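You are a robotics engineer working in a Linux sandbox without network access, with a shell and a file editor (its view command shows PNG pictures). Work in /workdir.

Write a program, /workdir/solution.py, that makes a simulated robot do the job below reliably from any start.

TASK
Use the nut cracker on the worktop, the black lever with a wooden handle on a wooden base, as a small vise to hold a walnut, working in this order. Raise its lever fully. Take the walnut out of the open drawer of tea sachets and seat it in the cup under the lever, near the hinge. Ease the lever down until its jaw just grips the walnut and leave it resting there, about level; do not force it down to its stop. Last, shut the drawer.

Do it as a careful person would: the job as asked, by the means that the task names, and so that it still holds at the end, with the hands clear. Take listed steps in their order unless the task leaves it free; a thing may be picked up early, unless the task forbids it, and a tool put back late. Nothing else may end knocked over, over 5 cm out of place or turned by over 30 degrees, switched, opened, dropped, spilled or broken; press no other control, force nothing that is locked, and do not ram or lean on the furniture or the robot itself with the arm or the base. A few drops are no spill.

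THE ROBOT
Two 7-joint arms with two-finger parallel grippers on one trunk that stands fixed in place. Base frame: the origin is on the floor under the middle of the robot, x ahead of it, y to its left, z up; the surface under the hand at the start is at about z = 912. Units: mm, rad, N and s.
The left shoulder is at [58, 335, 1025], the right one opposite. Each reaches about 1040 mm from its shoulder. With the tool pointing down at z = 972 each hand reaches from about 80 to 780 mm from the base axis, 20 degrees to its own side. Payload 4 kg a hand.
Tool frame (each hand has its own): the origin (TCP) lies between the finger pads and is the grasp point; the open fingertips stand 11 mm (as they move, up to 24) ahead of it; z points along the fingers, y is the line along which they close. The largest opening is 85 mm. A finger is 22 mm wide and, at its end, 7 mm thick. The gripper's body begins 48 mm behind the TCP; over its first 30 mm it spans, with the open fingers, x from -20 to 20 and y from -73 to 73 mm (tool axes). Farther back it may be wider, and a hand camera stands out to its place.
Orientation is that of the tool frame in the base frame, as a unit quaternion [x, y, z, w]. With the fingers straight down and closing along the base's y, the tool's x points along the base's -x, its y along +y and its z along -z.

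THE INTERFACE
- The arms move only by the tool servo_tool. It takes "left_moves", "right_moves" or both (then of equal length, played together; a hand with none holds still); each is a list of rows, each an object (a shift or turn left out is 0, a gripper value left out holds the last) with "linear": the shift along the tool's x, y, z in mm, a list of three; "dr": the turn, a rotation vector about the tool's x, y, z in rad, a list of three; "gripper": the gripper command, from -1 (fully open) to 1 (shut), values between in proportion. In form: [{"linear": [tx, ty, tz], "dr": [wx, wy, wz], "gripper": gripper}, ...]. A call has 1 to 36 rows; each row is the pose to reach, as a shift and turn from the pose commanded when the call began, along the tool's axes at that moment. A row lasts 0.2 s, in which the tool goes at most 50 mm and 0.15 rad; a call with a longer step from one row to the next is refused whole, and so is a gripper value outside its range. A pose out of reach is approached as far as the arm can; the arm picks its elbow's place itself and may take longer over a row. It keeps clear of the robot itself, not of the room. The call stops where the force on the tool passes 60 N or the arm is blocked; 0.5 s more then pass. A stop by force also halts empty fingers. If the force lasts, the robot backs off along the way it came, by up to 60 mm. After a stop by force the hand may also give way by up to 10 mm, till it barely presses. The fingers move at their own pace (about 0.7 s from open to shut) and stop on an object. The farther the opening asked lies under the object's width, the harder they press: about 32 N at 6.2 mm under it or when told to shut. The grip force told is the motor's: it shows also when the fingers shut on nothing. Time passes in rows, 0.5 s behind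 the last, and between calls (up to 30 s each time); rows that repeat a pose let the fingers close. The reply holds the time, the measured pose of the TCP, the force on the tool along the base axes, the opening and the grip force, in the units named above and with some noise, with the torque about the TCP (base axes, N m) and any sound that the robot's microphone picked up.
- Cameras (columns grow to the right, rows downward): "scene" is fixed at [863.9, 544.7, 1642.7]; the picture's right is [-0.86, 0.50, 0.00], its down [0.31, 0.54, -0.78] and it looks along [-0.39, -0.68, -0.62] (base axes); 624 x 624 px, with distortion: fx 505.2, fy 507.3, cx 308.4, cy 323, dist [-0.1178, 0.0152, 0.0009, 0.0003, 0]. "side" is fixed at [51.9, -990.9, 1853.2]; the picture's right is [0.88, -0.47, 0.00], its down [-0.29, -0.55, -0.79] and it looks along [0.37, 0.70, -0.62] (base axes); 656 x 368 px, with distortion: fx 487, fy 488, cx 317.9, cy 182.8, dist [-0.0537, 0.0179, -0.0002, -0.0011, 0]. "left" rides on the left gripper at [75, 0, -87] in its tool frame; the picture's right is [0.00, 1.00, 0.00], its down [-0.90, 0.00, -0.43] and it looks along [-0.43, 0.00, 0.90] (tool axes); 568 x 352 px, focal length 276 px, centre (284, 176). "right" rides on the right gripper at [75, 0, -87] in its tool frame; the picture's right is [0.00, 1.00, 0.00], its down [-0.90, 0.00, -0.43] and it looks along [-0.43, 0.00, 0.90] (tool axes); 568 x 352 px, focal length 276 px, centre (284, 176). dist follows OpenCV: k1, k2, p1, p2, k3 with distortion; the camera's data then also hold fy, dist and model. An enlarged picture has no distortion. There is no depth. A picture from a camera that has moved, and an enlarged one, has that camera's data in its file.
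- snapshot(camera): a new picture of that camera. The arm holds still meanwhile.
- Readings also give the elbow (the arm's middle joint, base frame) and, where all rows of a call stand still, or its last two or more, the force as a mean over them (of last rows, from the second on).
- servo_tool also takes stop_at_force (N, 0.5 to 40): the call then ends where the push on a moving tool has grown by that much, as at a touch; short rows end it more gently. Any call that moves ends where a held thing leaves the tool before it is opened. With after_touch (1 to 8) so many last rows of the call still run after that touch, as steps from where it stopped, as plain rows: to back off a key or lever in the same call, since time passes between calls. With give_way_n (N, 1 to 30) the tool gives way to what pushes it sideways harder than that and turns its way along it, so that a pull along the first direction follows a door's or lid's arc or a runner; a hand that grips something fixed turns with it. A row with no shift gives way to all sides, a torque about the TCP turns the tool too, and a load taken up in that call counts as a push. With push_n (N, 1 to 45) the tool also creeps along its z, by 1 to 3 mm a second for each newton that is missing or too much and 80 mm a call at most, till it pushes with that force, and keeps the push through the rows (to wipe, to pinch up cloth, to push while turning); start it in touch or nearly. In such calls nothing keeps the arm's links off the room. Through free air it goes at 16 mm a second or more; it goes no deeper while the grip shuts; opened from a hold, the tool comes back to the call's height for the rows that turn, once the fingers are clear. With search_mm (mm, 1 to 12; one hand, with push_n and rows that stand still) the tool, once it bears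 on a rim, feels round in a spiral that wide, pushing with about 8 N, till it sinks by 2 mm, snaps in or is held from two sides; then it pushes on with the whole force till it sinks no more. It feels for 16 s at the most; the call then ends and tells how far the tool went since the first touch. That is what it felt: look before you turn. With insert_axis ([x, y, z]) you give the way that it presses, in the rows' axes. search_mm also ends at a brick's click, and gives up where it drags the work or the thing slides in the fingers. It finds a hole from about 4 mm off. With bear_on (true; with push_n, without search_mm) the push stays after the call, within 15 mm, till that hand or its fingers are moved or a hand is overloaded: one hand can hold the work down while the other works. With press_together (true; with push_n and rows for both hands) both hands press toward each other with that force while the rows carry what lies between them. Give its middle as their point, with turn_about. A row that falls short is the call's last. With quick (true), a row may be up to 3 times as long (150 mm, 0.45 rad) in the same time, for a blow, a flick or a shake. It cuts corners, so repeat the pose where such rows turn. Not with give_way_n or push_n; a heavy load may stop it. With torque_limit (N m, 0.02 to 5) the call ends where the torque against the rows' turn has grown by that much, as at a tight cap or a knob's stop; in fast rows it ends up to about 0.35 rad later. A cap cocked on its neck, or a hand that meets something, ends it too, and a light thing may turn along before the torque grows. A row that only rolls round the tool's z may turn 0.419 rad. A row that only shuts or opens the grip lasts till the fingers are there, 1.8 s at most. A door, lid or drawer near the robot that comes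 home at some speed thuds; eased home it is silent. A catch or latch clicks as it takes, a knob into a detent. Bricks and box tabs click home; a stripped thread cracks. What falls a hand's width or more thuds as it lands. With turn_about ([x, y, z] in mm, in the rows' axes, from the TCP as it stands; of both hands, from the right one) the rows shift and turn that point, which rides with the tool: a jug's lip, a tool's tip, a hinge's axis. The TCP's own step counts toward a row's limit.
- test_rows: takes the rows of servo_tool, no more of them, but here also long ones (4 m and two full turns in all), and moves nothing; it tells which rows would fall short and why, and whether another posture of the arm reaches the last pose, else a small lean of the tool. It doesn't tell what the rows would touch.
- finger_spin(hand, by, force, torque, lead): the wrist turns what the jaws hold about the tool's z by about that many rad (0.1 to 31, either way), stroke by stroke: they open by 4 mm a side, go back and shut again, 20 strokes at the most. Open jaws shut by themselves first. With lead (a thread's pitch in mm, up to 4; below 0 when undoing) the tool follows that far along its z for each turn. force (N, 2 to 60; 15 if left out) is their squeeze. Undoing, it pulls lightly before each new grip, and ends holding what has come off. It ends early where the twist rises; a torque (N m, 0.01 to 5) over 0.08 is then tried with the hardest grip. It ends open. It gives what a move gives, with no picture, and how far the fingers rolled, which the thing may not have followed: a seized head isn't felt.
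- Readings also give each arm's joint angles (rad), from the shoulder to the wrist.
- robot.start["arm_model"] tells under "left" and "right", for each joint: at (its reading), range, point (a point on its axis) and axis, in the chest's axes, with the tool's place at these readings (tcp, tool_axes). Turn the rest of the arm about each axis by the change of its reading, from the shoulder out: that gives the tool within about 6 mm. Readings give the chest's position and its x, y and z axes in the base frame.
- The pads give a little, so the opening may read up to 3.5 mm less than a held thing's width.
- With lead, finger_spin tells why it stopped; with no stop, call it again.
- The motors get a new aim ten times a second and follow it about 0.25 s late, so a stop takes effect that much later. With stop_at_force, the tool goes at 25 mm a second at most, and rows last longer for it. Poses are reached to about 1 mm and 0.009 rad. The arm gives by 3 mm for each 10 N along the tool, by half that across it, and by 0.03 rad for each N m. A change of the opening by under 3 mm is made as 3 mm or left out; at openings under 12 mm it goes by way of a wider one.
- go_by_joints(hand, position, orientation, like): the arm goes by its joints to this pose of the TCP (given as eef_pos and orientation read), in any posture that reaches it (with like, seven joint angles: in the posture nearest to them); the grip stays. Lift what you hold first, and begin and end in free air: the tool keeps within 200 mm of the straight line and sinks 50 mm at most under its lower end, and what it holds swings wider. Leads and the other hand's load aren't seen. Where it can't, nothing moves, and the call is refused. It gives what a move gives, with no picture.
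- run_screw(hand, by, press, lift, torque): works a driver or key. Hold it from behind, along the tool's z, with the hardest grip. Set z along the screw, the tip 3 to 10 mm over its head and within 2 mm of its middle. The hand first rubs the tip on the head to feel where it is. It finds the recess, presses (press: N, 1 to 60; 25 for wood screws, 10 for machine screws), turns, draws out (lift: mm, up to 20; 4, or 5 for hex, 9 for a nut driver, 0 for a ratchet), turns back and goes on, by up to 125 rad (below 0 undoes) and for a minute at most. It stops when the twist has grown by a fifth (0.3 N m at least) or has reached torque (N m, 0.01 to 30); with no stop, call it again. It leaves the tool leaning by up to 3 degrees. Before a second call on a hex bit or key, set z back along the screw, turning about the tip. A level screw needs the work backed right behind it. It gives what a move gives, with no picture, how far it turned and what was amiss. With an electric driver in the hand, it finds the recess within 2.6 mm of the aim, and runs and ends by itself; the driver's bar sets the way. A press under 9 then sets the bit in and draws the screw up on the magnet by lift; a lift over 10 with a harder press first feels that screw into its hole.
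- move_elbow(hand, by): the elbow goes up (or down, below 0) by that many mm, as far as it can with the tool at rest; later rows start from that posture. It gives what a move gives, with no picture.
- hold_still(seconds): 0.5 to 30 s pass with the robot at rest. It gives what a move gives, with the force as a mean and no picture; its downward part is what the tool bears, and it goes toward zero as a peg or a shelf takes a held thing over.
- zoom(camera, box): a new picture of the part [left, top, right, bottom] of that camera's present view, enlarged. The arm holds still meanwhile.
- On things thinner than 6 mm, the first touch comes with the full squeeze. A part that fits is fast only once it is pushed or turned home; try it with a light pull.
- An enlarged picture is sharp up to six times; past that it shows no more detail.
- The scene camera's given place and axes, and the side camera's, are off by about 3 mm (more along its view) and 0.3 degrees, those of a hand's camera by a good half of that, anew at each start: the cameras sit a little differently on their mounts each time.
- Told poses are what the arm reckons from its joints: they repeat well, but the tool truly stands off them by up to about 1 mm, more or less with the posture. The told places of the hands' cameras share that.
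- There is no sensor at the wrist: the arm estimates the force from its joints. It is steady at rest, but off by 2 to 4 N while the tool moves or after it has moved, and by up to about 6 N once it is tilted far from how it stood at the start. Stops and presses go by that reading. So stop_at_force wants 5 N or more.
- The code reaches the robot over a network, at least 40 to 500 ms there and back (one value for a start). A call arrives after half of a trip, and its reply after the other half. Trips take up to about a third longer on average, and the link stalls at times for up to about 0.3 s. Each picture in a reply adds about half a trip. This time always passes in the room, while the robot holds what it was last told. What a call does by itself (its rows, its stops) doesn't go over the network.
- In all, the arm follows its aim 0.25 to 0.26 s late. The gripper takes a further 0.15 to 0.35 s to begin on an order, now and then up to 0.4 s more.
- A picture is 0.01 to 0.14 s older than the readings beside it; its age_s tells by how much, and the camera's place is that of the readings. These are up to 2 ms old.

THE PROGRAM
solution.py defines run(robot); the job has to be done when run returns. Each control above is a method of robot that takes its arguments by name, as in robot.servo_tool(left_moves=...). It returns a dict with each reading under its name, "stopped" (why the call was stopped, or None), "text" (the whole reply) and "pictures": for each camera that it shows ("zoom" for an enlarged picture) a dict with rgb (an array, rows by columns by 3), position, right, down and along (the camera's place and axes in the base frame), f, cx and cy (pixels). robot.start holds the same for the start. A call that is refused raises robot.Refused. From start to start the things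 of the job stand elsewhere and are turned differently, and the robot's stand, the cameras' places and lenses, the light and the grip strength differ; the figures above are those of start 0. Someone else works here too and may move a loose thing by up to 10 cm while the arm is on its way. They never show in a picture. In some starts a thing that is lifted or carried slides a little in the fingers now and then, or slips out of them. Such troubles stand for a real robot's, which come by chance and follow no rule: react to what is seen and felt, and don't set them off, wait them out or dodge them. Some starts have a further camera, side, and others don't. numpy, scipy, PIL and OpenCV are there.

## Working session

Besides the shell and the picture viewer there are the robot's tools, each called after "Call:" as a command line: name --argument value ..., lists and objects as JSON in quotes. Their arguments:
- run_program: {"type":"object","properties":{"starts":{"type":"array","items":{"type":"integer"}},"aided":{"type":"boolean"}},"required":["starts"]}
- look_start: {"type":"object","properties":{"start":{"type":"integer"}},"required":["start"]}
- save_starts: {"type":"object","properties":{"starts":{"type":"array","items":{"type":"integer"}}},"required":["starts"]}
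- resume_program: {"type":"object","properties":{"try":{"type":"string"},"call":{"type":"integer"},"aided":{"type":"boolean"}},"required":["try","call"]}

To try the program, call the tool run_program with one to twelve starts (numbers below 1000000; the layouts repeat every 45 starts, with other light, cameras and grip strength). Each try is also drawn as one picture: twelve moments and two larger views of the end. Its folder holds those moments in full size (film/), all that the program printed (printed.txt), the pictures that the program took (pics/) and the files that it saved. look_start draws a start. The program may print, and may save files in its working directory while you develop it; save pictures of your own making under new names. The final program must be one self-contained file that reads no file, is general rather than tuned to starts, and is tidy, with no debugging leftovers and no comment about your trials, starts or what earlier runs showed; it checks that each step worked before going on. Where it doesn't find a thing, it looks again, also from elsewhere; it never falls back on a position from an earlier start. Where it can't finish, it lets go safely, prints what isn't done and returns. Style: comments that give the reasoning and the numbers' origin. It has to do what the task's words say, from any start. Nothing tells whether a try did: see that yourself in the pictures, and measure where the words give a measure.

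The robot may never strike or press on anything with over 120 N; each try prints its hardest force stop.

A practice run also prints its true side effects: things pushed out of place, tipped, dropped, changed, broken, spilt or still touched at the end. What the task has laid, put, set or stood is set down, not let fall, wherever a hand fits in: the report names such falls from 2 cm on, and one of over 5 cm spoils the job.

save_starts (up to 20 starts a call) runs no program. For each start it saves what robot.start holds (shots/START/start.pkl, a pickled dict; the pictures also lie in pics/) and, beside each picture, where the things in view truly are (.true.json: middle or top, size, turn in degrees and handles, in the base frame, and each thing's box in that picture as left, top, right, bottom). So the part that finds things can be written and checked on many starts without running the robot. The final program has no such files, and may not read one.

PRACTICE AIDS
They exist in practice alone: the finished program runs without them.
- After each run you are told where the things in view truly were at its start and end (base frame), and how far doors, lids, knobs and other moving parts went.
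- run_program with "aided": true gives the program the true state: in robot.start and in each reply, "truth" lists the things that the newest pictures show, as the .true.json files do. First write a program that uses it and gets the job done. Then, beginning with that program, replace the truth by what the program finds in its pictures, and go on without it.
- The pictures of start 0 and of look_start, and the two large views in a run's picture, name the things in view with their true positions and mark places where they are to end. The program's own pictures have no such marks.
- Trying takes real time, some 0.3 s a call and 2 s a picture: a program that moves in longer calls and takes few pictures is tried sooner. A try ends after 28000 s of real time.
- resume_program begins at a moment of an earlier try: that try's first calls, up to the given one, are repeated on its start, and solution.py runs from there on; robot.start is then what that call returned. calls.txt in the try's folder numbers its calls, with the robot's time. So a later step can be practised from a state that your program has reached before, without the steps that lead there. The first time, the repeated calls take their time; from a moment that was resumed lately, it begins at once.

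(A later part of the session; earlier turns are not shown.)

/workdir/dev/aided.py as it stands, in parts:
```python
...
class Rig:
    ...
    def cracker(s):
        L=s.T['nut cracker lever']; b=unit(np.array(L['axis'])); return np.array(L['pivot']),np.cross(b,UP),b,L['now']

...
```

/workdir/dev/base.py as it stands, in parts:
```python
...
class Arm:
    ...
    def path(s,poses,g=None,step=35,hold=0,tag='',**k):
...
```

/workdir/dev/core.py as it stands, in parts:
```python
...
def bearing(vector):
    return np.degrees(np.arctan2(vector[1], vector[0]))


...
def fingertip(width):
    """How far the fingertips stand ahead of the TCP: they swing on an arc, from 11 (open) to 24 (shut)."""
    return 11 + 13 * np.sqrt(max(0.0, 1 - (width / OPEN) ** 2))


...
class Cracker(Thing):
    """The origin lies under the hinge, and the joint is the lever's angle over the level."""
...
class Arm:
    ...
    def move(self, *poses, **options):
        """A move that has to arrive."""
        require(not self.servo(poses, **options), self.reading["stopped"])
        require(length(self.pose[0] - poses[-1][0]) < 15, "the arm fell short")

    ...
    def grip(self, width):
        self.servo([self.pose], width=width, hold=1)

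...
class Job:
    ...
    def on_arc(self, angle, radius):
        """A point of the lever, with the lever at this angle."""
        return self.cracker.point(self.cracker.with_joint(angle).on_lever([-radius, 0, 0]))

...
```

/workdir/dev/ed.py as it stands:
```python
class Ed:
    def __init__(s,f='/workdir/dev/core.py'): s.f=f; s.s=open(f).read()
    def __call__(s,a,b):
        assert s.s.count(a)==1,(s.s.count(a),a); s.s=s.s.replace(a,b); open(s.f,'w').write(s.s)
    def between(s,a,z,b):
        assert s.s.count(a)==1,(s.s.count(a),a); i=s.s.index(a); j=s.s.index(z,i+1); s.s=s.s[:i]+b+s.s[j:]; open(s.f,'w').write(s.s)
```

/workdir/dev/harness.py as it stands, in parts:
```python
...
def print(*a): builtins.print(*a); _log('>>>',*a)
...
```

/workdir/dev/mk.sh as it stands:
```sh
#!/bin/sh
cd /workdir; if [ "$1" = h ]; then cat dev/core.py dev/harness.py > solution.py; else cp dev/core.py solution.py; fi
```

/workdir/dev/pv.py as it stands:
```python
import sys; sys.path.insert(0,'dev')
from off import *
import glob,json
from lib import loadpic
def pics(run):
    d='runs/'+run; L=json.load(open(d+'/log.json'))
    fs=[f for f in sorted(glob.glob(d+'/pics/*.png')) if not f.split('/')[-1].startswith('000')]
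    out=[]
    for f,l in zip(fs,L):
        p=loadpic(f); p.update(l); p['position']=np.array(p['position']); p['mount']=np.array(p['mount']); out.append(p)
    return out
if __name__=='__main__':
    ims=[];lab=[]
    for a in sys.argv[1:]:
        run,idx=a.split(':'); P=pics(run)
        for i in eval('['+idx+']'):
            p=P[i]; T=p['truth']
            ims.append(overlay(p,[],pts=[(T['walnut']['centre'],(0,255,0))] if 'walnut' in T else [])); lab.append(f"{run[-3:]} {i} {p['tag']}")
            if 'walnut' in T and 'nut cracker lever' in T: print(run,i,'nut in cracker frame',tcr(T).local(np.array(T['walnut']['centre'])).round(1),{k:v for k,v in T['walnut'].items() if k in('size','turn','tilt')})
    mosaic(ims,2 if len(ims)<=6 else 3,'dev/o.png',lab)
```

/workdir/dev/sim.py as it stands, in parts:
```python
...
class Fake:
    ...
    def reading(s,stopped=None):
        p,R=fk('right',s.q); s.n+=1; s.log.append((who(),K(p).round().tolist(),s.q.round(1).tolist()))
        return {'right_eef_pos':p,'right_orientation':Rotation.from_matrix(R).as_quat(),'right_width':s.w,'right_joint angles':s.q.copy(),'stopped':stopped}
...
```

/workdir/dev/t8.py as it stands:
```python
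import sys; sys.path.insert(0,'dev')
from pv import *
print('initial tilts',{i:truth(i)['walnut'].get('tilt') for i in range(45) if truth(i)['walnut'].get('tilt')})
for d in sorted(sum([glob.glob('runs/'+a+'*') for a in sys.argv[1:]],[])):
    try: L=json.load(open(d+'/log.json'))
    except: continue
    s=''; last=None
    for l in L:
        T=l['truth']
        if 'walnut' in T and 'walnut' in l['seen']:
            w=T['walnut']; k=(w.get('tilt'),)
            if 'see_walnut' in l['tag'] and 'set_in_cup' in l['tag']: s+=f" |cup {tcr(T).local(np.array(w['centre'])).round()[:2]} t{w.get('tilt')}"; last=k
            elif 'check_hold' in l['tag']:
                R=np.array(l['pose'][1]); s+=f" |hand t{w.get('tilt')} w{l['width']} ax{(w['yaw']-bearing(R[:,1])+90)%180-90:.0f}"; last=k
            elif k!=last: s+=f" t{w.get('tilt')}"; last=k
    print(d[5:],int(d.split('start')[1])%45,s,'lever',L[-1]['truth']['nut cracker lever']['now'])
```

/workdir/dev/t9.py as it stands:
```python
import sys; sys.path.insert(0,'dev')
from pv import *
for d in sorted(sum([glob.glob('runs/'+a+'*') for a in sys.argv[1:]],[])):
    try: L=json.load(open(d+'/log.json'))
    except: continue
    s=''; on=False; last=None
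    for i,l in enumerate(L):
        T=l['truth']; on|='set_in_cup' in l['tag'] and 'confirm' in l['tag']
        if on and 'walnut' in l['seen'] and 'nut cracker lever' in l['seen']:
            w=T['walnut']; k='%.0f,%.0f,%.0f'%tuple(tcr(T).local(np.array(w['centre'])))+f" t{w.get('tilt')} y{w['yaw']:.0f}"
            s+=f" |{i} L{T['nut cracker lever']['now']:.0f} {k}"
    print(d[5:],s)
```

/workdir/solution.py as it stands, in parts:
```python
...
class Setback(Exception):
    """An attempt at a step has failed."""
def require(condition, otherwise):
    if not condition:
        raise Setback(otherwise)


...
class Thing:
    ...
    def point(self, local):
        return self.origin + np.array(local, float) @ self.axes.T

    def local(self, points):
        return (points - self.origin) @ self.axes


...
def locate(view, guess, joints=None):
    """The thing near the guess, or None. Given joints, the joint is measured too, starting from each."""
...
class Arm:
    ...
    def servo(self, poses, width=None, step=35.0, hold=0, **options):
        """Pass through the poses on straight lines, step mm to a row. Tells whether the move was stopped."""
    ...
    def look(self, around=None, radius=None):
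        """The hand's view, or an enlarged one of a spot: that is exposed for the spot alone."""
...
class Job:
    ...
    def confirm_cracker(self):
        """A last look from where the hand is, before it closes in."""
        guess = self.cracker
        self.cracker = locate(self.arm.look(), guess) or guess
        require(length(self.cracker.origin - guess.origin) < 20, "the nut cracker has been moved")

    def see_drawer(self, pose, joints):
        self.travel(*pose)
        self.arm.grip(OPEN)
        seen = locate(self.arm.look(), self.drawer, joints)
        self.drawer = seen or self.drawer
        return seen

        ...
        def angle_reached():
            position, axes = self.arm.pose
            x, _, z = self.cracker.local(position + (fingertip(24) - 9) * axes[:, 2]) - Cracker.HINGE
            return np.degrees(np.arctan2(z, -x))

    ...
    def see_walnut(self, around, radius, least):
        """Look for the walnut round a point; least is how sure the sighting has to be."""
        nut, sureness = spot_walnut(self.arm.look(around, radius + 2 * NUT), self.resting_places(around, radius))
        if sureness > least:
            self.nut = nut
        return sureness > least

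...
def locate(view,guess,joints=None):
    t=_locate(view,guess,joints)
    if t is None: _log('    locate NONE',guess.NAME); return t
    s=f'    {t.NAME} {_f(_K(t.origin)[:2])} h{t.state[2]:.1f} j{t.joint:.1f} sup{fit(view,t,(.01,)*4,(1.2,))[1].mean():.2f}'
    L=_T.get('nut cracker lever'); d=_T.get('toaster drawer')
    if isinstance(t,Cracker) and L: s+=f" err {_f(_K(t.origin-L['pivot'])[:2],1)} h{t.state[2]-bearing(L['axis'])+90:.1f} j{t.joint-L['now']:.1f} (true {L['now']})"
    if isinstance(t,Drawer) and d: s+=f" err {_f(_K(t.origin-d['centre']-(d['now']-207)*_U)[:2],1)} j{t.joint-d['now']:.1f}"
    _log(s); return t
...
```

View /workdir/dev/o.png

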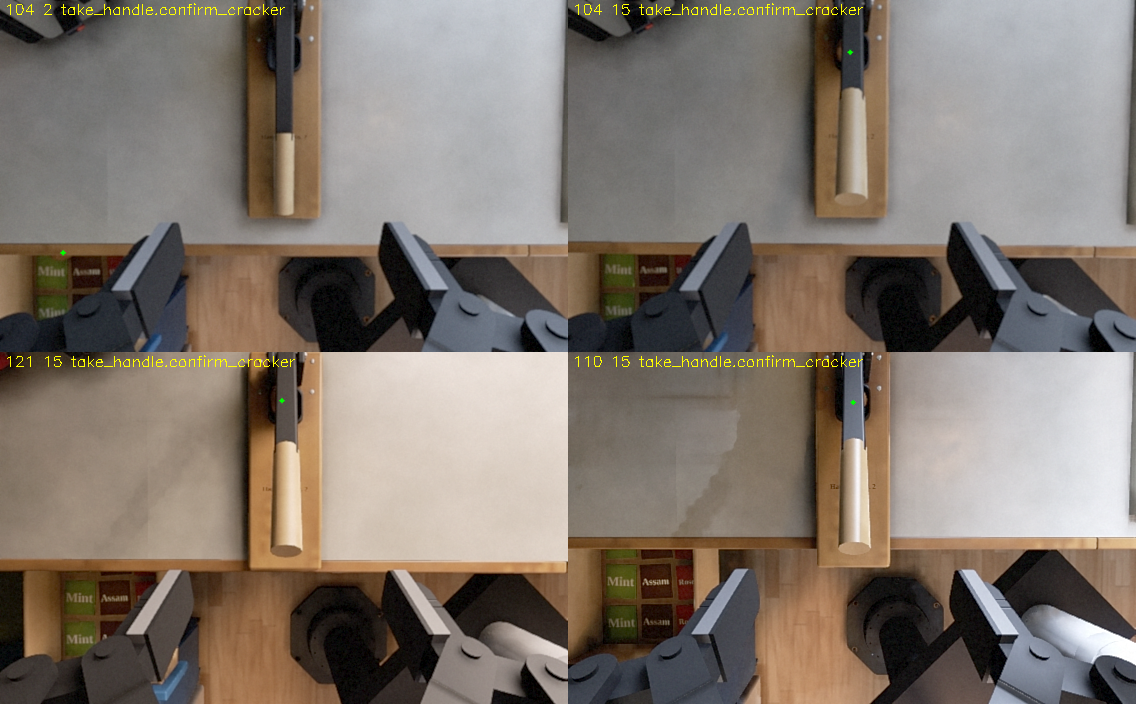

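```bash
cd /workdir; grep -A7 "pic15 " runs/015_start104/out.txt | cut -c1-140; cat dev/core.py dev/harness.py > solution.py; cat >> solution.py <<'EOF'
def run(robot):
    r=robot.hold_still(seconds=0.5); r['pictures']={}; robot.start=r
    job=Job(robot); arm=job.arm
    def tell(tag):
        r=robot.snapshot(camera='scene'); T={t['name']:t for t in r['truth']}; L=T['nut cracker lever']
        c=Cracker(*L['pivot'][:2],bearing(L['axis'])-90,L['now']); w=T.get('walnut')
        print(tag,'L',L['now'],L['pivot'],L['axis'],'nut',w and (w.get('tilt'),w['centre']),'F',arm.reading['right_wrist_force']); return c
    angle=tell('start').joint-0.1
    p,a=arm.pose; h=p+(fingertip(24)-9)*a[:,2]; hd=bearing(a[:,0]); job.cracker=Cracker(0,0,hd,angle); o=h-job.on_arc(angle,225); job.cracker=Cracker(*o[:2],hd,angle)
    A=np.linspace(angle,8,16)[1:]
    for k in range(3): arm.move(*map(job.pinch,A[5*k:5*k+5]),hold=2); tell(k)
EOF
```

```text
  pic15 snapshot take_handle.confirm_cracker
    nut cracker 774 203 h-44.5 j30.2 sup0.80 err 0.0 2.5 h0.5 j-0.1 (true 30.3)
se lower_lever.take_handle t189 p[546 200 1195] F[-0 1 1] w50.5 q[0.4 0.3 0.0 1.2 0.4 1.6 -1.2]  
se lower_lever.take_handle t191 p[575 201 1101] F[-1 0 3] w50.5 q[0.4 0.3 0.0 1.4 0.4 1.3 -1.2]  
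se lower_lever.take_handle t193 p[574 201 1102] F[-1 -0 3] w24.0 q[0.4 0.3 0.0 1.4 0.4 1.3 -1.2]  
se lower_lever t197 p[541 201 1016] F[-0 2 3] w24.0 q[0.7 0.3 0.1 1.9 0.9 1.0 -2.0]  
se lower_lever.feel_for_walnut t205 p[538 200 979] F[0 2 6] w24.0 q[0.9 0.5 0.1 2.0 1.2 1.0 -2.3]  
se lower_lever.feel_for_walnut t209 p[538 201 965] F[-1 3 5] w24.0 q[0.9 0.5 0.1 2.0 1.2 1.1 -2.5] stopped in row 16 (right hand): the force
```

Call:
resume_program --try "015_start104" --call 103 --aided true

```text
start 104: the program ran to its end; ended at 201 s after 8 calls; force stops 0; side effects: nut lever is still touched; picture: runs/018_start104/film.png
truly, at the start (base frame, mm): nut cracker lever middle [593.0, -310.0, 961.0], turned to -6.0 degrees (shut -6.0, open 80.0); walnut middle [739.0, 156.0, 765.0], turned -141.0 degrees; nut cracker cup top [657.0, -374.0, 935.0], turned -135.0 degrees; toaster drawer middle [705.0, 138.0, 771.0], slid to 250.0 (shut 0.0, open 340.0)
truly, at the end (base frame, mm): nut cracker lever middle [595.0, -311.0, 994.0], turned to 7.9 degrees (shut -6.0, open 80.0); walnut middle [659.0, -385.0, 952.0], turned -173.0 degrees; nut cracker cup top [659.0, -375.0, 935.0], turned -135.0 degrees; toaster drawer middle [705.0, 138.0, 771.0], slid to 250.0 (shut 0.0, open 340.0); nut cracker middle [609.0, -325.0, 950.0], turned -135.0 degrees; dishwasher heavy button middle [459.0, -183.0, 806.0], slid to -0.0 (shut 0.0, open 2.0); dishwasher normal button middle [431.0, -211.0, 806.0], slid to -0.0 (shut 0.0, open 2.0); dishwasher quick button middle [402.0, -240.0, 806.0], slid to -0.0 (shut 0.0, open 2.0); dishwasher cancel button middle [346.0, -296.0, 806.0], slid to -0.0 (shut 0.0, open 2.0); browning dial middle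 [871.0, -209.0, 954.0], turned to 90.0 degrees (shut 0.0, open 180.0); tea sachet middle [690.0, 53.0, 749.0], turned -138.0 degrees; toaster lever middle [969.0, -235.0, 1029.0], slid to -0.0 (shut 0.0, open 62.0)
truly, parts that move: nut cracker lever turns from -6 (shut) to 80 (open) degrees: -6 at the start, -6 to 30.3 on the way, 7.9 at the end; toaster drawer slides from 0 (shut) to 340 (open) mm: 250 at the start, 250 to 250 on the way, 250 at the end; dishwasher heavy button slides from 0 (shut) to 2 (open) mm: -0 at the start, -0 to -0 on the way, -0 at the end; dishwasher normal button slides from 0 (shut) to 2 (open) mm: -0 at the start, -0 to -0 on the way, -0 at the end; dishwasher quick button slides from 0 (shut) to 2 (open) mm: -0 at the start, -0 to -0 on the way, -0 at the end; browning dial turns from 0 (shut) to 180 (open) degrees: 90 at the start, 90 to 90 on the way, 90 at the end; dishwasher cancel button slides from 0 (shut) to 2 (open) mm: -0 at the start, -0 to -0 on the way, -0 at the end; toaster lever slides from 0 (shut) to 62 (open) mm: -0 at the start, -0 to -0 on the way, -0 at the end
start L 30.3 [689.0, -406.0, 975.0] [0.71, 0.71, 0.0] nut (0, [657.0, -369.0, 951.0]) F [-0.9, 0.2, 2.6]
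0 L 22.8 [690.0, -406.0, 975.0] [0.71, 0.71, 0.0] nut (63, [659.0, -384.0, 952.0]) F [0.7, 0.1, 2.2]
1 L 15.3 [690.0, -406.0, 975.0] [0.71, 0.71, 0.0] nut (63, [659.0, -384.0, 952.0]) F [0.4, 2.7, 2.2]
2 L 7.9 [690.0, -406.0, 975.0] [0.71, 0.71, 0.0] nut (64, [659.0, -385.0, 952.0]) F [1.3, 1.1, 3.3]
```

```bash
cd /workdir; python3 - <<'EOF'
import sys; sys.path.insert(0,'/workdir/dev')
from ed import Ed
rep=Ed()
rep.between('    def confirm_cracker(self):','    def see_drawer(','''    def confirm_cracker(self):
        """A last look from above before the hand closes in. It tells a shift to the side well, but one along
        the lever less well than the look from the side did."""
        expected = self.cracker
        seen = locate(self.arm.look(), expected) or expected
        along, aside, _ = np.abs(expected.local(seen.point(Cracker.MIDDLE)) - Cracker.MIDDLE)
        if along > 20 or aside > 6:
            self.cracker = seen
            raise Setback("the nut cracker has been moved")

''')
rep('''        self.confirm_cracker()
        require(self.see_walnut(''','''        self.cracker = locate(arm.look(), seen) or seen
        require(self.see_walnut(''')
rep('''"""Lower the pinched handle by 1 mm a row till it meets 6 N. Gives the lever's angle there."""''','''"""Lower the pinched handle, 1.5 mm a row at most, till it meets 5 N. Gives the lever's angle there."""''')
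rep('''        touched = self.arm.servo(map(self.pinch, np.arange(angle_reached(), stop, -0.27)), stop_at_force=6)
''','''        # All in one call, since each call measures the force from its own beginning.
        touched = self.arm.servo(map(self.pinch, np.linspace(angle_reached(), stop, 36)), stop_at_force=5)
''')
rep('''        # At 8 degrees the jaw is still 6 mm over a walnut that it meets when level.
        self.arm.move(*map(self.pinch, np.linspace(self.cracker.joint, 8, 16)[1:]), hold=2)
''','''        # Slowly, as a jolt of the cracker can set the walnut rolling. At 8 degrees the jaw is still 6 mm over it.
        self.arm.move(*map(self.pinch, np.linspace(self.cracker.joint, 8, 34)), hold=2)
''')
EOF
dev/mk.sh h; python3 -m py_compile solution.py && echo ok
```

```text
ok
```

Call:
run_program --starts '[149,130,131,132,133,134,135,136]' --aided true

```text
start 149: the program ran to its end; ended at 333 s after 145 calls; force stops 0; side effects: none; picture: runs/019_start149/film.png
truly, at the start (base frame, mm): nut cracker lever middle [593.0, -310.0, 961.0], turned to -6.0 degrees (shut -6.0, open 80.0); walnut middle [739.0, 156.0, 765.0], turned -141.0 degrees; nut cracker cup top [657.0, -374.0, 935.0], turned -135.0 degrees; toaster drawer middle [705.0, 138.0, 771.0], slid to 250.0 (shut 0.0, open 340.0)
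truly, at the end (base frame, mm): nut cracker lever middle [588.0, -317.0, 966.0], turned to -3.6 degrees (shut -6.0, open 80.0); walnut middle [655.0, -387.0, 950.0], turned -141.0 degrees; nut cracker cup top [654.0, -380.0, 935.0], turned -134.0 degrees; toaster drawer middle [882.0, -38.0, 771.0], slid to -0.0 (shut 0.0, open 340.0); tea sachet middle [757.0, -14.0, 749.0], turned -132.0 degrees; tea sachet middle [808.0, 37.0, 749.0], turned -135.0 degrees; tea sachet middle [857.0, 89.0, 749.0], turned -134.0 degrees; dishwasher heavy button middle [459.0, -183.0, 806.0], slid to -0.0 (shut 0.0, open 2.0); tea sachet middle [813.0, -72.0, 749.0], turned -131.0 degrees; dishwasher normal button middle [431.0, -211.0, 806.0], slid to -0.0 (shut 0.0, open 2.0); tea sachet middle [866.0, -21.0, 749.0], turned -132.0 degrees
truly, parts that move: nut cracker lever turns from -6 (shut) to 80 (open) degrees: -6 at the start, -6 to 80 on the way, -3.6 at the end; toaster drawer slides from 0 (shut) to 340 (open) mm: 250 at the start, -0 to 250 on the way, -0 at the end; dishwasher quick button slides from 0 (shut) to 2 (open) mm: -0 at the start, -0 to -0 on the way, -0 at the end; dishwasher normal button slides from 0 (shut) to 2 (open) mm: -0 at the start, -0 to -0 on the way, -0 at the end; dishwasher cancel button slides from 0 (shut) to 2 (open) mm: -0 at the start, -0 to -0 on the way, -0 at the end; dishwasher heavy button slides from 0 (shut) to 2 (open) mm: -0 at the start, -0 to -0 on the way, -0 at the end; dishwasher start button slides from 0 (shut) to 2 (open) mm: -0 at the start, -0 to -0 on the way, -0 at the end; toaster cancel button slides from 0 (shut) to 2 (open) mm: -0 at the start, -0 to -0 on the way, -0 at the end
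Done: the lever rests on the walnut at -4.3 degrees, and the drawer is shut.

start 130: the program ran to its end; ended at 308 s after 141 calls; force stops 0; side effects: none; picture: runs/019_start130/film.png
truly, at the start (base frame, mm): nut cracker lever middle [562.0, -268.0, 961.0], turned to -6.0 degrees (shut -6.0, open 80.0); walnut middle [703.0, 121.0, 765.0], turned 40.0 degrees; nut cracker cup top [626.0, -332.0, 935.0], turned -135.0 degrees; toaster drawer middle [670.0, 103.0, 771.0], slid to 250.0 (shut 0.0, open 340.0); tea sachet middle [540.0, 131.0, 749.0], turned -132.0 degrees; tea sachet middle [592.0, 182.0, 749.0], turned -135.0 degrees; tea sachet middle [641.0, 234.0, 749.0], turned -134.0 degrees; tea sachet middle [597.0, 73.0, 749.0], turned -131.0 degrees; tea sachet middle [650.0, 125.0, 749.0], turned -132.0 degrees; tea sachet middle [700.0, 175.0, 749.0], turned -137.0 degrees; nut cracker middle [577.0, -282.0, 950.0], turned -135.0 degrees
truly, at the end (base frame, mm): nut cracker lever middle [562.0, -270.0, 974.0], turned to -0.3 degrees (shut -6.0, open 80.0); walnut middle [629.0, -339.0, 951.0], turned 19.0 degrees; nut cracker cup top [627.0, -334.0, 935.0], turned -135.0 degrees; toaster drawer middle [847.0, -74.0, 771.0], slid to -0.0 (shut 0.0, open 340.0); tea sachet middle [723.0, -51.0, 749.0], turned -132.0 degrees; tea sachet middle [774.0, 0.0, 749.0], turned -135.0 degrees; tea sachet middle [823.0, 52.0, 749.0], turned -134.0 degrees; tea sachet middle [780.0, -110.0, 749.0], turned -131.0 degrees
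truly, parts that move: nut cracker lever turns from -6 (shut) to 80 (open) degrees: -6 at the start, -6 to 80 on the way, -0.3 at the end; toaster drawer slides from 0 (shut) to 340 (open) mm: 250 at the start, -0 to 250 on the way, -0 at the end; dishwasher heavy button slides from 0 (shut) to 2 (open) mm: -0 at the start, -0 to -0 on the way, -0 at the end; dishwasher normal button slides from 0 (shut) to 2 (open) mm: -0 at the start, -0 to -0 on the way, -0 at the end; dishwasher quick button slides from 0 (shut) to 2 (open) mm: -0 at the start, -0 to -0 on the way, -0 at the end; dishwasher cancel button slides from 0 (shut) to 2 (open) mm: -0 at the start, -0 to -0 on the way, -0 at the end; browning dial turns from 0 (shut) to 180 (open) degrees: 90 at the start, 90 to 90 on the way, 90 at the end; toaster cancel button slides from 0 (shut) to 2 (open) mm: -0 at the start, -0 to -0 on the way, -0 at the end
Done: the lever rests on the walnut at -0.6 degrees, and the drawer is shut.

start 131: the program ran to its end; ended at 347 s after 150 calls; force stops 0; side effects: none; picture: runs/019_start131/film.png
truly, at the start (base frame, mm): nut cracker lever middle [496.0, -335.0, 961.0], turned to -6.0 degrees (shut -6.0, open 80.0); walnut middle [784.0, 171.0, 766.0], turned -22.0 degrees; nut cracker cup top [560.0, -399.0, 935.0], turned -135.0 degrees; toaster drawer middle [705.0, 138.0, 771.0], slid to 250.0 (shut 0.0, open 340.0); nut cracker middle [510.0, -349.0, 950.0], turned -135.0 degrees
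truly, at the end (base frame, mm): nut cracker lever middle [497.0, -334.0, 974.0], turned to -0.4 degrees (shut -6.0, open 80.0); walnut middle [562.0, -399.0, 951.0], turned -70.0 degrees; nut cracker cup top [561.0, -399.0, 935.0], turned -135.0 degrees; toaster drawer middle [882.0, -38.0, 771.0], slid to -0.0 (shut 0.0, open 340.0); tea sachet middle [760.0, -18.0, 749.0], turned -132.0 degrees; tea sachet middle [812.0, 33.0, 749.0], turned -135.0 degrees; tea sachet middle [861.0, 85.0, 749.0], turned -134.0 degrees; tea sachet middle [817.0, -76.0, 749.0], turned -131.0 degrees
truly, parts that move: nut cracker lever turns from -6 (shut) to 80 (open) degrees: -6 at the start, -6 to 80 on the way, -0.4 at the end; toaster drawer slides from 0 (shut) to 340 (open) mm: 250 at the start, -0 to 250 on the way, -0 at the end; dishwasher quick button slides from 0 (shut) to 2 (open) mm: -0 at the start, -0 to -0 on the way, -0 at the end; dishwasher cancel button slides from 0 (shut) to 2 (open) mm: -0 at the start, -0 to -0 on the way, -0 at the end; dishwasher normal button slides from 0 (shut) to 2 (open) mm: -0 at the start, -0 to -0 on the way, -0 at the end; dishwasher heavy button slides from 0 (shut) to 2 (open) mm: -0 at the start, -0 to -0 on the way, -0 at the end; dishwasher start button slides from 0 (shut) to 2 (open) mm: -0 at the start, -0 to -0 on the way, -0 at the end; browning dial turns from 0 (shut) to 180 (open) degrees: 90 at the start, 90 to 90 on the way, 90 at the end
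Done: the lever rests on the walnut at -0.6 degrees, and the drawer is shut.

start 132: the program ran to its end; ended at 319 s after 141 calls; force stops 0; side effects: none; picture: runs/019_start132/film.png
truly, at the start (base frame, mm): nut cracker lever middle [641.0, -260.0, 961.0], turned to -6.0 degrees (shut -6.0, open 80.0); walnut middle [739.0, 86.0, 765.0], turned -67.0 degrees; nut cracker cup top [705.0, -325.0, 935.0], turned -135.0 degrees; toaster drawer middle [705.0, 68.0, 771.0], slid to 250.0 (shut 0.0, open 340.0); tea sachet middle [576.0, 96.0, 749.0], turned -132.0 degrees; tea sachet middle [627.0, 147.0, 749.0], turned -135.0 degrees; tea sachet middle [676.0, 199.0, 749.0], turned -134.0 degrees; tea sachet middle [632.0, 38.0, 749.0], turned -131.0 degrees
truly, at the end (base frame, mm): nut cracker lever middle [641.0, -260.0, 974.0], turned to -0.4 degrees (shut -6.0, open 80.0); walnut middle [706.0, -326.0, 951.0], turned -78.0 degrees; nut cracker cup top [706.0, -325.0, 935.0], turned -135.0 degrees; toaster drawer middle [882.0, -109.0, 771.0], slid to -0.0 (shut 0.0, open 340.0); tea sachet middle [756.0, -84.0, 749.0], turned -132.0 degrees; tea sachet middle [807.0, -33.0, 749.0], turned -135.0 degrees; tea sachet middle [856.0, 18.0, 749.0], turned -134.0 degrees; nut cracker middle [656.0, -275.0, 950.0], turned -135.0 degrees; tea sachet middle [812.0, -143.0, 749.0], turned -131.0 degrees
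truly, parts that move: nut cracker lever turns from -6 (shut) to 80 (open) degrees: -6 at the start, -6 to 80 on the way, -0.4 at the end; toaster drawer slides from 0 (shut) to 340 (open) mm: 250 at the start, -0 to 250 on the way, -0 at the end; dishwasher heavy button slides from 0 (shut) to 2 (open) mm: -0 at the start, -0 to -0 on the way, -0 at the end; dishwasher normal button slides from 0 (shut) to 2 (open) mm: -0 at the start, -0 to -0 on the way, -0 at the end; dishwasher quick button slides from 0 (shut) to 2 (open) mm: -0 at the start, -0 to -0 on the way, -0 at the end; dishwasher cancel button slides from 0 (shut) to 2 (open) mm: -0 at the start, -0 to -0 on the way, -0 at the end; browning dial turns from 0 (shut) to 180 (open) degrees: 90 at the start, 90 to 90 on the way, 90 at the end; toaster cancel button slides from 0 (shut) to 2 (open) mm: -0 at the start, -0 to -0 on the way, -0 at the end
Done: the lever rests on the walnut at -0.4 degrees, and the drawer is shut.

start 133: the program ran to its end; ended at 336 s after 161 calls; force stops 0; side effects: none; picture: runs/019_start133/film.png
truly, at the start (base frame, mm): nut cracker lever middle [614.0, -217.0, 961.0], turned to -6.0 degrees (shut -6.0, open 80.0); walnut middle [719.0, 218.0, 766.0], turned -59.0 degrees; nut cracker cup top [678.0, -281.0, 935.0], turned -135.0 degrees; toaster drawer middle [705.0, 138.0, 771.0], slid to 250.0 (shut 0.0, open 340.0); dishwasher cancel button middle [346.0, -296.0, 806.0], slid to -0.0 (shut 0.0, open 2.0); dishwasher start button middle [300.0, -342.0, 806.0], slid to -0.0 (shut 0.0, open 2.0); dishwasher quick button middle [402.0, -240.0, 806.0], slid to -0.0 (shut 0.0, open 2.0); nut cracker middle [628.0, -231.0, 950.0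], turned -135.0 degrees; dishwasher normal button middle [431.0, -211.0, 806.0], slid to -0.0 (shut 0.0, open 2.0); dishwasher heavy button middle [459.0, -183.0, 806.0], slid to -0.0 (shut 0.0, open 2.0); lemon middle [605.0, -589.0, 935.0], turned -133.0 degrees
truly, at the end (base frame, mm): nut cracker lever middle [612.0, -215.0, 974.0], turned to -0.4 degrees (shut -6.0, open 80.0); walnut middle [679.0, -279.0, 951.0], turned -126.0 degrees; nut cracker cup top [677.0, -279.0, 935.0], turned -135.0 degrees; toaster drawer middle [882.0, -38.0, 771.0], slid to -0.0 (shut 0.0, open 340.0); tea sachet middle [759.0, -17.0, 749.0], turned -132.0 degrees; tea sachet middle [812.0, 33.0, 749.0], turned -135.0 degrees; tea sachet middle [862.0, 83.0, 749.0], turned -134.0 degrees; dishwasher heavy button middle [459.0, -183.0, 806.0], slid to -0.0 (shut 0.0, open 2.0); nut cracker middle [627.0, -230.0, 950.0], turned -135.0 degrees; tea sachet middle [816.0, -75.0, 749.0], turned -131.0 degrees
truly, parts that move: nut cracker lever turns from -6 (shut) to 80 (open) degrees: -6 at the start, -6 to 80 on the way, -0.4 at the end; toaster drawer slides from 0 (shut) to 340 (open) mm: 250 at the start, -0 to 250 on the way, -0 at the end; dishwasher cancel button slides from 0 (shut) to 2 (open) mm: -0 at the start, -0 to -0 on the way, -0 at the end; dishwasher start button slides from 0 (shut) to 2 (open) mm: -0 at the start, -0 to -0 on the way, -0 at the end; dishwasher quick button slides from 0 (shut) to 2 (open) mm: -0 at the start, -0 to -0 on the way, -0 at the end; dishwasher normal button slides from 0 (shut) to 2 (open) mm: -0 at the start, -0 to -0 on the way, -0 at the end; dishwasher heavy button slides from 0 (shut) to 2 (open) mm: -0 at the start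, -0 to -0 on the way, -0 at the end; browning dial turns from 0 (shut) to 180 (open) degrees: 90 at the start, 90 to 90 on the way, 90 at the end
Done: the lever rests on the walnut at -0.4 degrees, and the drawer is shut.

start 134: the program ran to its end; ended at 316 s after 143 calls; force stops 0; side effects: none; picture: runs/019_start134/film.png
truly, at the start (base frame, mm): nut cracker lever middle [610.0, -328.0, 961.0], turned to -6.0 degrees (shut -6.0, open 80.0); walnut middle [735.0, 222.0, 766.0], turned -165.0 degrees; nut cracker cup top [675.0, -392.0, 935.0], turned -135.0 degrees; toaster drawer middle [705.0, 138.0, 771.0], slid to 250.0 (shut 0.0, open 340.0)
truly, at the end (base frame, mm): nut cracker lever middle [610.0, -326.0, 974.0], turned to -0.6 degrees (shut -6.0, open 80.0); walnut middle [669.0, -397.0, 951.0], turned 121.0 degrees; nut cracker cup top [674.0, -391.0, 935.0], turned -135.0 degrees; toaster drawer middle [882.0, -38.0, 771.0], slid to -0.0 (shut 0.0, open 340.0); tea sachet middle [764.0, -21.0, 749.0], turned -132.0 degrees; tea sachet middle [816.0, 28.0, 749.0], turned -135.0 degrees; tea sachet middle [865.0, 80.0, 749.0], turned -134.0 degrees; tea sachet middle [819.0, -78.0, 749.0], turned -131.0 degrees
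truly, parts that move: nut cracker lever turns from -6 (shut) to 80 (open) degrees: -6 at the start, -6 to 80 on the way, -0.6 at the end; toaster drawer slides from 0 (shut) to 340 (open) mm: 250 at the start, -0 to 250 on the way, -0 at the end; dishwasher quick button slides from 0 (shut) to 2 (open) mm: -0 at the start, -0 to -0 on the way, -0 at the end; dishwasher normal button slides from 0 (shut) to 2 (open) mm: -0 at the start, -0 to -0 on the way, -0 at the end; dishwasher cancel button slides from 0 (shut) to 2 (open) mm: -0 at the start, -0 to -0 on the way, -0 at the end; dishwasher heavy button slides from 0 (shut) to 2 (open) mm: -0 at the start, -0 to -0 on the way, -0 at the end; dishwasher start button slides from 0 (shut) to 2 (open) mm: -0 at the start, -0 to -0 on the way, -0 at the end; toaster cancel button slides from 0 (shut) to 2 (open) mm: -0 at the start, -0 to -0 on the way, -0 at the end
Done: the lever rests on the walnut at -0.9 degrees, and the drawer is shut.

start 135: the program ran to its end; ended at 313 s after 143 calls; force stops 0; side effects: none; picture: runs/019_start135/film.png
truly, at the start (base frame, mm): nut cracker lever middle [543.0, -287.0, 961.0], turned to -6.0 degrees (shut -6.0, open 80.0); walnut middle [643.0, 125.0, 766.0], turned -122.0 degrees; nut cracker cup top [607.0, -351.0, 935.0], turned -135.0 degrees; toaster drawer middle [670.0, 103.0, 771.0], slid to 250.0 (shut 0.0, open 340.0); tea sachet middle [540.0, 132.0, 749.0], turned -132.0 degrees; tea sachet middle [592.0, 182.0, 749.0], turned -135.0 degrees; tea sachet middle [640.0, 234.0, 749.0], turned -134.0 degrees; tea sachet middle [597.0, 73.0, 749.0], turned -131.0 degrees; tea sachet middle [650.0, 125.0, 749.0], turned -132.0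 degrees; tea sachet middle [700.0, 175.0, 749.0], turned -137.0 degrees
truly, at the end (base frame, mm): nut cracker lever middle [543.0, -288.0, 980.0], turned to 1.9 degrees (shut -6.0, open 80.0); walnut middle [615.0, -355.0, 952.0], turned -152.0 degrees; nut cracker cup top [608.0, -352.0, 935.0], turned -135.0 degrees; toaster drawer middle [847.0, -74.0, 771.0], slid to -0.0 (shut 0.0, open 340.0); tea sachet middle [722.0, -50.0, 749.0], turned -132.0 degrees; tea sachet middle [773.0, 1.0, 749.0], turned -135.0 degrees; tea sachet middle [822.0, 53.0, 749.0], turned -134.0 degrees; dishwasher heavy button middle [424.0, -218.0, 806.0], slid to -0.0 (shut 0.0, open 2.0); tea sachet middle [778.0, -108.0, 749.0], turned -131.0 degrees; dishwasher normal button middle [395.0, -247.0, 806.0], slid to -0.0 (shut 0.0, open 2.0)
truly, parts that move: nut cracker lever turns from -6 (shut) to 80 (open) degrees: -6 at the start, -6 to 80 on the way, 1.9 at the end; toaster drawer slides from 0 (shut) to 340 (open) mm: 250 at the start, -0 to 250 on the way, -0 at the end; dishwasher quick button slides from 0 (shut) to 2 (open) mm: -0 at the start, -0 to -0 on the way, -0 at the end; dishwasher normal button slides from 0 (shut) to 2 (open) mm: -0 at the start, -0 to -0 on the way, -0 at the end; dishwasher heavy button slides from 0 (shut) to 2 (open) mm: -0 at the start, -0 to -0 on the way, -0 at the end; dishwasher cancel button slides from 0 (shut) to 2 (open) mm: -0 at the start, -0 to -0 on the way, -0 at the end; dishwasher start button slides from 0 (shut) to 2 (open) mm: -0 at the start, -0 to -0 on the way, -0 at the end; browning dial turns from 0 (shut) to 180 (open) degrees: 90 at the start, 90 to 90 on the way, 90 at the end
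Done: the lever rests on the walnut at 1.6 degrees, and the drawer is shut.

start 136: the program ran to its end; ended at 303 s after 146 calls; force stops 0; side effects: none; picture: runs/019_start136/film.png
truly, at the start (base frame, mm): nut cracker lever middle [654.0, -176.0, 961.0], turned to -6.0 degrees (shut -6.0, open 80.0); walnut middle [741.0, 218.0, 766.0], turned 113.0 degrees; nut cracker cup top [718.0, -240.0, 935.0], turned -135.0 degrees; toaster drawer middle [705.0, 138.0, 771.0], slid to 250.0 (shut 0.0, open 340.0)
truly, at the end (base frame, mm): nut cracker lever middle [655.0, -175.0, 974.0], turned to -0.4 degrees (shut -6.0, open 80.0); walnut middle [720.0, -243.0, 951.0], turned 20.0 degrees; nut cracker cup top [719.0, -240.0, 935.0], turned -135.0 degrees; toaster drawer middle [882.0, -38.0, 771.0], slid to -0.0 (shut 0.0, open 340.0); tea sachet middle [763.0, -20.0, 749.0], turned -132.0 degrees; tea sachet middle [816.0, 29.0, 749.0], turned -135.0 degrees; nut cracker middle [670.0, -190.0, 950.0], turned -135.0 degrees; tea sachet middle [865.0, 80.0, 749.0], turned -134.0 degrees
truly, parts that move: nut cracker lever turns from -6 (shut) to 80 (open) degrees: -6 at the start, -6 to 80 on the way, -0.4 at the end; toaster drawer slides from 0 (shut) to 340 (open) mm: 250 at the start, -0 to 250 on the way, -0 at the end; dishwasher heavy button slides from 0 (shut) to 2 (open) mm: -0 at the start, -0 to -0 on the way, -0 at the end; dishwasher normal button slides from 0 (shut) to 2 (open) mm: -0 at the start, -0 to -0 on the way, -0 at the end; dishwasher quick button slides from 0 (shut) to 2 (open) mm: -0 at the start, -0 to -0 on the way, -0 at the end; browning dial turns from 0 (shut) to 180 (open) degrees: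 90 at the start, 90 to 90 on the way, 90 at the end; dishwasher cancel button slides from 0 (shut) to 2 (open) mm: -0 at the start, -0 to -0 on the way, -0 at the end; toaster cancel button slides from 0 (shut) to 2 (open) mm: -0 at the start, -0 to -0 on the way, -0 at the end
Done: the lever rests on the walnut at -0.5 degrees, and the drawer is shut.
```

```bash
cd /workdir; python3 dev/sm.py 019 | grep -v check_hold; python3 dev/t8.py 019 | tail -n +2; python3 dev/t9.py 019_start149 019_start135 019_start134; grep -v "^go\|^  pic" runs/019_start149/out.txt | grep -v "see_cracker t\|shut_dr" | cut -c1-110 | sed -n 1,75p
```

```text
== 019_start130 minsup 0.78 minsure 0.36 ['Done:t -0.6']
      pic7 see_walnut<pick_walnut: nut 411 581 766 sure0.73 err -0.3 -1.6 1.1
      pic8 see_walnut<pick_walnut: nut 411 581 766 sure0.75 err -1.0 -1.6 1.3
== 019_start131 minsup 0.85 minsure 0.43 ['Done:t -0.6']
      pic8 see_walnut<pick_walnut: nut 433 674 766 sure0.68 err -0.2 -1.8 0.2
      pic15 confirm_cracker<take_handle: locate NONE nut cracker
== 019_start132 minsup 0.77 minsure 0.32 ['Done:t -0.4']
== 019_start133 minsup 0.81 minsure 0.61 ['Done:t -0.4']
      pic10 see_walnut<pick_walnut: nut 351 662 767 sure0.75 err -2.8 -0.2 0.6
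      pic17 confirm_cracker<take_handle: locate NONE nut cracker
== 019_start134 minsup 0.82 minsure 0.39 ['Done:t -0.9']
== 019_start135 minsup 0.81 minsure 0.47 ['Done:t 1.6 ']
== 019_start136 minsup 0.76 minsure 0.32 ['Done:t -0.5']
      pic6 see_walnut<find_walnut: nut 372 677 766 sure0.74 err 2.3 -0.9 0.2
      pic8 see_walnut<pick_walnut: nut 372 676 766 sure0.65 err 1.9 -2.1 0.1
      pic11 set_in_cup<seat_walnut: nut cracker 723 338 h-43.6 j80.1 sup0.76 err 0.9 -0.3 h1.4 j0.1 (true 80.0)
      pic15 confirm_cracker<take_handle: locate NONE nut cracker
== 019_start149 minsup 0.79 minsure 0.48 ['Done:t -4.3']
019_start130 40  t14 |hand t16 w32.6 ax-27 t0 |cup [-40.  -3.] t0 t1 lever -0.3
019_start131 41  t0 |hand t2 w30.0 ax63 t0 |cup [-44.  -0.] t0 lever -0.4
019_start132 42  t11 |hand t10 w30.4 ax54 t0 |cup [-42.  -1.] t0 lever -0.4
019_start133 43  t0 |hand t0 w35.5 ax6 |cup [-43.   2.] t0 lever -0.4
019_start134 44  t0 |hand t0 w29.2 ax72 |cup [-44.  -0.] t0 t44 lever -0.6
019_start135 0  t0 |hand t10 w32.0 ax-28 t33 |cup [-36.   4.] t33 t32 t42 lever 1.9
019_start136 1  t0 |hand t1 w32.8 ax-22 t0 |cup [-40.  -2.] t0 t1 lever -0.4
019_start149 14  t22 |hand t23 w32.4 ax-39 t54 |cup [-37.  -2.] t54 t44 t77 lever -3.6
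019_start134 
019_start135 
019_start149 
se survey t37 p[566 206 1141] F[0 0 -2] w85.3 q[0.6 0.2 0.0 1.6 0.8 1.3 -1.6]  
    nut cracker 775 201 h-44.6 j-6.0 sup0.89 err 1.7 1.4 h0.4 j-0.0 (true -6.0)
    nut cracker 772 198 h-44.9 j-6.7 sup0.85 err -1.3 -2.5 h0.1 j-0.7 (true -6.0)
    nut cracker 775 201 h-44.4 j-6.7 sup0.90 err 2.3 1.2 h0.6 j-0.7 (true -6.0)
se raise_lever.take_handle t66 p[474 196 1020] F[2 2 -2] w50.4 q[1.2 0.5 0.3 2.0 1.0 1.2 -2.3]  
se raise_lever.take_handle t68 p[536 197 955] F[1 1 -3] w50.4 q[1.1 0.6 0.4 2.0 1.2 1.0 -2.5]  
se raise_lever.take_handle t70 p[535 198 955] F[3 4 -3] w24.1 q[1.1 0.6 0.4 2.0 1.2 0.9 -2.5]  
se raise_lever t73 p[570 196 1100] F[-1 1 -6] w24.1 q[0.6 0.3 0.3 1.5 0.3 1.2 -1.2]  
se raise_lever.leave_handle t75 p[571 196 1100] F[-0 1 -3] w50.4 q[0.6 0.3 0.3 1.5 0.3 1.2 -1.2]  
se raise_lever.leave_handle t76 p[542 97 1152] F[0 2 -3] w50.4 q[0.6 0.0 0.3 1.6 0.4 1.4 -1.2]  
    nut cracker 772 195 h-44.3 j30.0 sup0.94 err -1.0 -2.7 h0.3 j-0.2 (true 30.2)
se raise_lever.guide_lever t93 p[630 123 1086] F[-1 2 -3] w40.7 q[-0.8 0.5 -0.0 1.9 -1.3 1.4 0.2]  
se raise_lever.guide_lever t95 p[617 189 1066] F[-0 1 -2] w40.7 q[-0.6 0.5 -0.1 1.9 -1.4 1.3 0.3]  
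se raise_lever.guide_lever t100 p[750 190 1154] F[-3 1 -3] w41.0 q[-0.7 0.6 -0.1 1.7 -1.6 1.4 -0.7]  
se raise_lever.guide_lever t102 p[743 119 1152] F[0 2 -3] w40.7 q[-0.8 0.6 -0.1 1.7 -1.5 1.5 -0.6]  
    nut cracker 773 194 h-44.1 j79.8 sup0.85 err -1.0 -3.0 h0.5 j-0.2 (true 80.0)
se find_walnut.see_drawer t126 p[352 566 989] F[-0 2 -2] w85.0 q[0.7 0.8 -0.0 0.9 0.2 0.9 -0.3]  
    drawer 446 596 h-44.9 j250.1 sup0.89 err 1.7 -0.4 j0.1
    nut 415 633 767 sure0.84 err 3.2 0.3 1.7
se seat_walnut.pick_walnut t130 p[358 591 885] F[2 1 -3] w50.0 q[1.1 1.1 0.5 0.9 0.3 0.9 -1.3]  
    nut 413 632 767 sure0.88 err 1.1 -0.8 1.9
se seat_walnut.pick_walnut t132 p[380 609 823] F[0 1 -3] w50.0 q[1.1 1.2 0.5 0.8 0.3 0.8 -1.3]  
    nut 414 633 767 sure0.86 err 1.7 0.6 2.0
se seat_walnut.pick_walnut t135 p[408 629 784] F[1 0 -3] w50.0 q[1.0 1.3 0.5 0.7 0.3 0.8 -1.3]  
se seat_walnut.pick_walnut t136 p[408 629 784] F[1 0 -3] w32.8 q[1.0 1.3 0.5 0.7 0.3 0.8 -1.3]  
se bring_walnut.carry t142 p[559 563 974] F[-0 2 -3] w32.8 q[0.8 1.0 0.5 0.8 0.3 0.9 -1.1]  
se bring_walnut.carry t144 p[561 301 983] F[2 0 -2] w32.4 q[1.1 0.7 0.8 1.6 0.4 0.8 -1.5]  
    nut 568 302 966 sure0.48 err 2.2 0.6 1.1
se bring_walnut.carry t146 p[641 192 998] F[1 1 -3] w32.4 q[1.0 0.5 0.9 1.9 0.5 0.6 -1.5]  
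    nut cracker 776 198 h-44.1 j79.8 sup0.83 err 1.7 0.4 h0.5 j-0.2 (true 80.0)
se set_in_cup.carry t149 p[723 198 990] F[0 2 -4] w32.4 q[0.8 0.6 0.8 1.8 0.5 0.5 -1.3]  
se set_in_cup.carry t150 p[724 196 981] F[1 2 -2] w32.4 q[0.8 0.6 0.8 1.8 0.5 0.5 -1.3]  
se set_in_cup.carry t154 p[724 197 970] F[1 1 -2] w32.4 q[0.8 0.6 0.8 1.8 0.5 0.5 -1.3] stopped in row 16 (rig
se set_in_cup.carry t155 p[724 197 970] F[1 1 -3] w32.4 q[0.8 0.6 0.8 1.8 0.5 0.5 -1.3]  
se seat_walnut.set_in_cup t156 p[724 197 970] F[1 1 -3] w36.0 q[0.8 0.6 0.8 1.8 0.5 0.5 -1.3]  
se seat_walnut.set_in_cup t158 p[724 197 970] F[1 1 -2] w38.9 q[0.8 0.6 0.8 1.8 0.5 0.5 -1.3]  
se seat_walnut.set_in_cup t159 p[724 197 970] F[1 1 -3] w42.8 q[0.8 0.6 0.8 1.8 0.5 0.5 -1.3]  
se seat_walnut.set_in_cup t160 p[724 197 970] F[1 1 -3] w46.1 q[0.8 0.6 0.8 1.8 0.5 0.5 -1.3]  
se seat_walnut.set_in_cup t163 p[681 196 1038] F[1 1 -3] w46.1 q[0.9 0.5 0.8 1.7 0.5 0.7 -1.3]  
    nut cracker 775 198 h-44.5 j79.8 sup0.82 err 0.9 0.4 h0.1 j-0.2 (true 80.0)
    nut 736 196 952 sure0.91 err -0.4 1.0 -0.4
se seat_walnut t165 p[622 66 1098] F[1 2 -2] w60.1 q[1.3 -0.1 1.0 2.0 0.9 1.0 -1.6]  
    nut cracker 773 195 h-44.1 j79.8 sup0.83 err -1.4 -2.6 h0.5 j-0.2 (true 80.0)
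se lower_lever.guide_lever t187 p[742 120 1152] F[2 1 -4] w40.7 q[-0.8 0.6 -0.0 1.7 -1.5 1.6 -0.6]  
se lower_lever.guide_lever t188 p[741 190 1153] F[-1 2 -3] w40.7 q[-0.7 0.6 -0.1 1.7 -1.6 1.4 -0.6]  
se lower_lever.guide_lever t194 p[614 186 1061] F[-1 1 -2] w40.7 q[-0.6 0.5 -0.1 1.9 -1.4 1.3 0.3]  
se lower_lever.guide_lever t195 p[631 122 1087] F[-1 1 -3] w40.7 q[-0.7 0.5 0.0 1.9 -1.3 1.5 0.2]  
    nut cracker 773 195 h-44.2 j30.0 sup0.91 err -1.3 -2.5 h0.4 j-0.3 (true 30.3)
    nut cracker 776 198 h-44.2 j30.0 sup0.79 err 1.4 0.7 h0.4 j-0.3 (true 30.3)
se lower_lever.take_handle t213 p[544 191 1195] F[0 1 -2] w50.4 q[0.4 0.2 0.0 1.2 0.4 1.5 -1.2]  
se lower_lever.take_handle t215 p[572 192 1101] F[1 0 -2] w50.4 q[0.4 0.3 0.0 1.5 0.4 1.3 -1.2]  
se lower_lever.take_handle t217 p[571 193 1101] F[-1 3 -1] w24.1 q[0.4 0.3 0.0 1.5 0.4 1.3 -1.2]  
se lower_lever t225 p[540 191 1017] F[0 0 -2] w24.1 q[0.7 0.3 0.1 1.9 0.9 1.0 -2.0]  
se lower_lever.feel_for_walnut t231 p[536 191 979] F[1 2 -1] w24.1 q[0.8 0.5 0.1 2.0 1.2 1.0 -2.4] stopped in 
se lower_lever t232 p[536 191 983] F[1 2 -4] w24.1 q[0.8 0.4 0.1 2.0 1.1 1.0 -2.3]  
se lower_lever.feel_for_walnut t237 p[536 191 971] F[1 1 -2] w24.1 q[0.9 0.5 0.1 2.0 1.2 1.1 -2.4] stopped in 
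se lower_lever t238 p[536 192 977] F[1 2 -4] w24.1 q[0.8 0.5 0.1 2.0 1.2 1.0 -2.4]  
se lower_lever.feel_for_walnut t245 p[536 192 964] F[0 2 -1] w24.1 q[0.9 0.5 0.1 2.1 1.2 1.1 -2.5] stopped in 
se lower_lever t246 p[536 192 968] F[2 3 -3] w24.1 q[0.9 0.5 0.1 2.0 1.2 1.1 -2.5]  
se lower_lever.feel_for_walnut t253 p[536 191 964] F[1 2 -1] w24.1 q[0.9 0.5 0.1 2.1 1.2 1.1 -2.5] stopped in 
se lower_lever.leave_handle t254 p[536 190 963] F[1 1 -1] w50.8 q[0.9 0.5 0.1 2.0 1.2 1.1 -2.5]  
se lower_lever.leave_handle t256 p[489 91 997] F[1 2 -2] w50.8 q[1.0 0.3 0.1 2.3 1.1 1.2 -2.6]  
    nut cracker 773 192 h-43.8 j-4.3 sup0.83 err -1.0 -2.5 h-0.0 j-0.7 (true -3.6)
    drawer 445 597 h-44.6 j251.0 sup0.99 err 1.4 1.1 j1.0
    drawer 446 594 h-45.1 j9.0 sup0.98 err 2.9 -2.8 j9.0
>>> Done: the lever rests on the walnut at -4.3 degrees, and the drawer is shut.
```

```bash
cd /workdir; awk '$2>224 && $2<239' runs/019_start149/calls.txt; cat dev/core.py dev/harness.py > solution.py; cat >> solution.py <<'EOF'
def run(robot):
    r=robot.hold_still(seconds=0.5); r['pictures']={}; robot.start=r
    job=Job(robot); arm=job.arm
    def tell(tag):
        r=robot.snapshot(camera='scene'); T={t['name']:t for t in r['truth']}; L=T['nut cracker lever']; w=T.get('walnut')
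        print(tag,'L',L['now'],'nut',w and (w.get('tilt'),w['centre']),'F',arm.reading['right_wrist_force'])
    arm.grip(50); tell('open')
    for k in range(3): robot.hold_still(seconds=30); tell('later')
EOF
```

```text
105 224.9 s servo_tool
106 230.9 s servo_tool
107 232.1 s servo_tool
108 236.8 s servo_tool
109 238.0 s servo_tool
```

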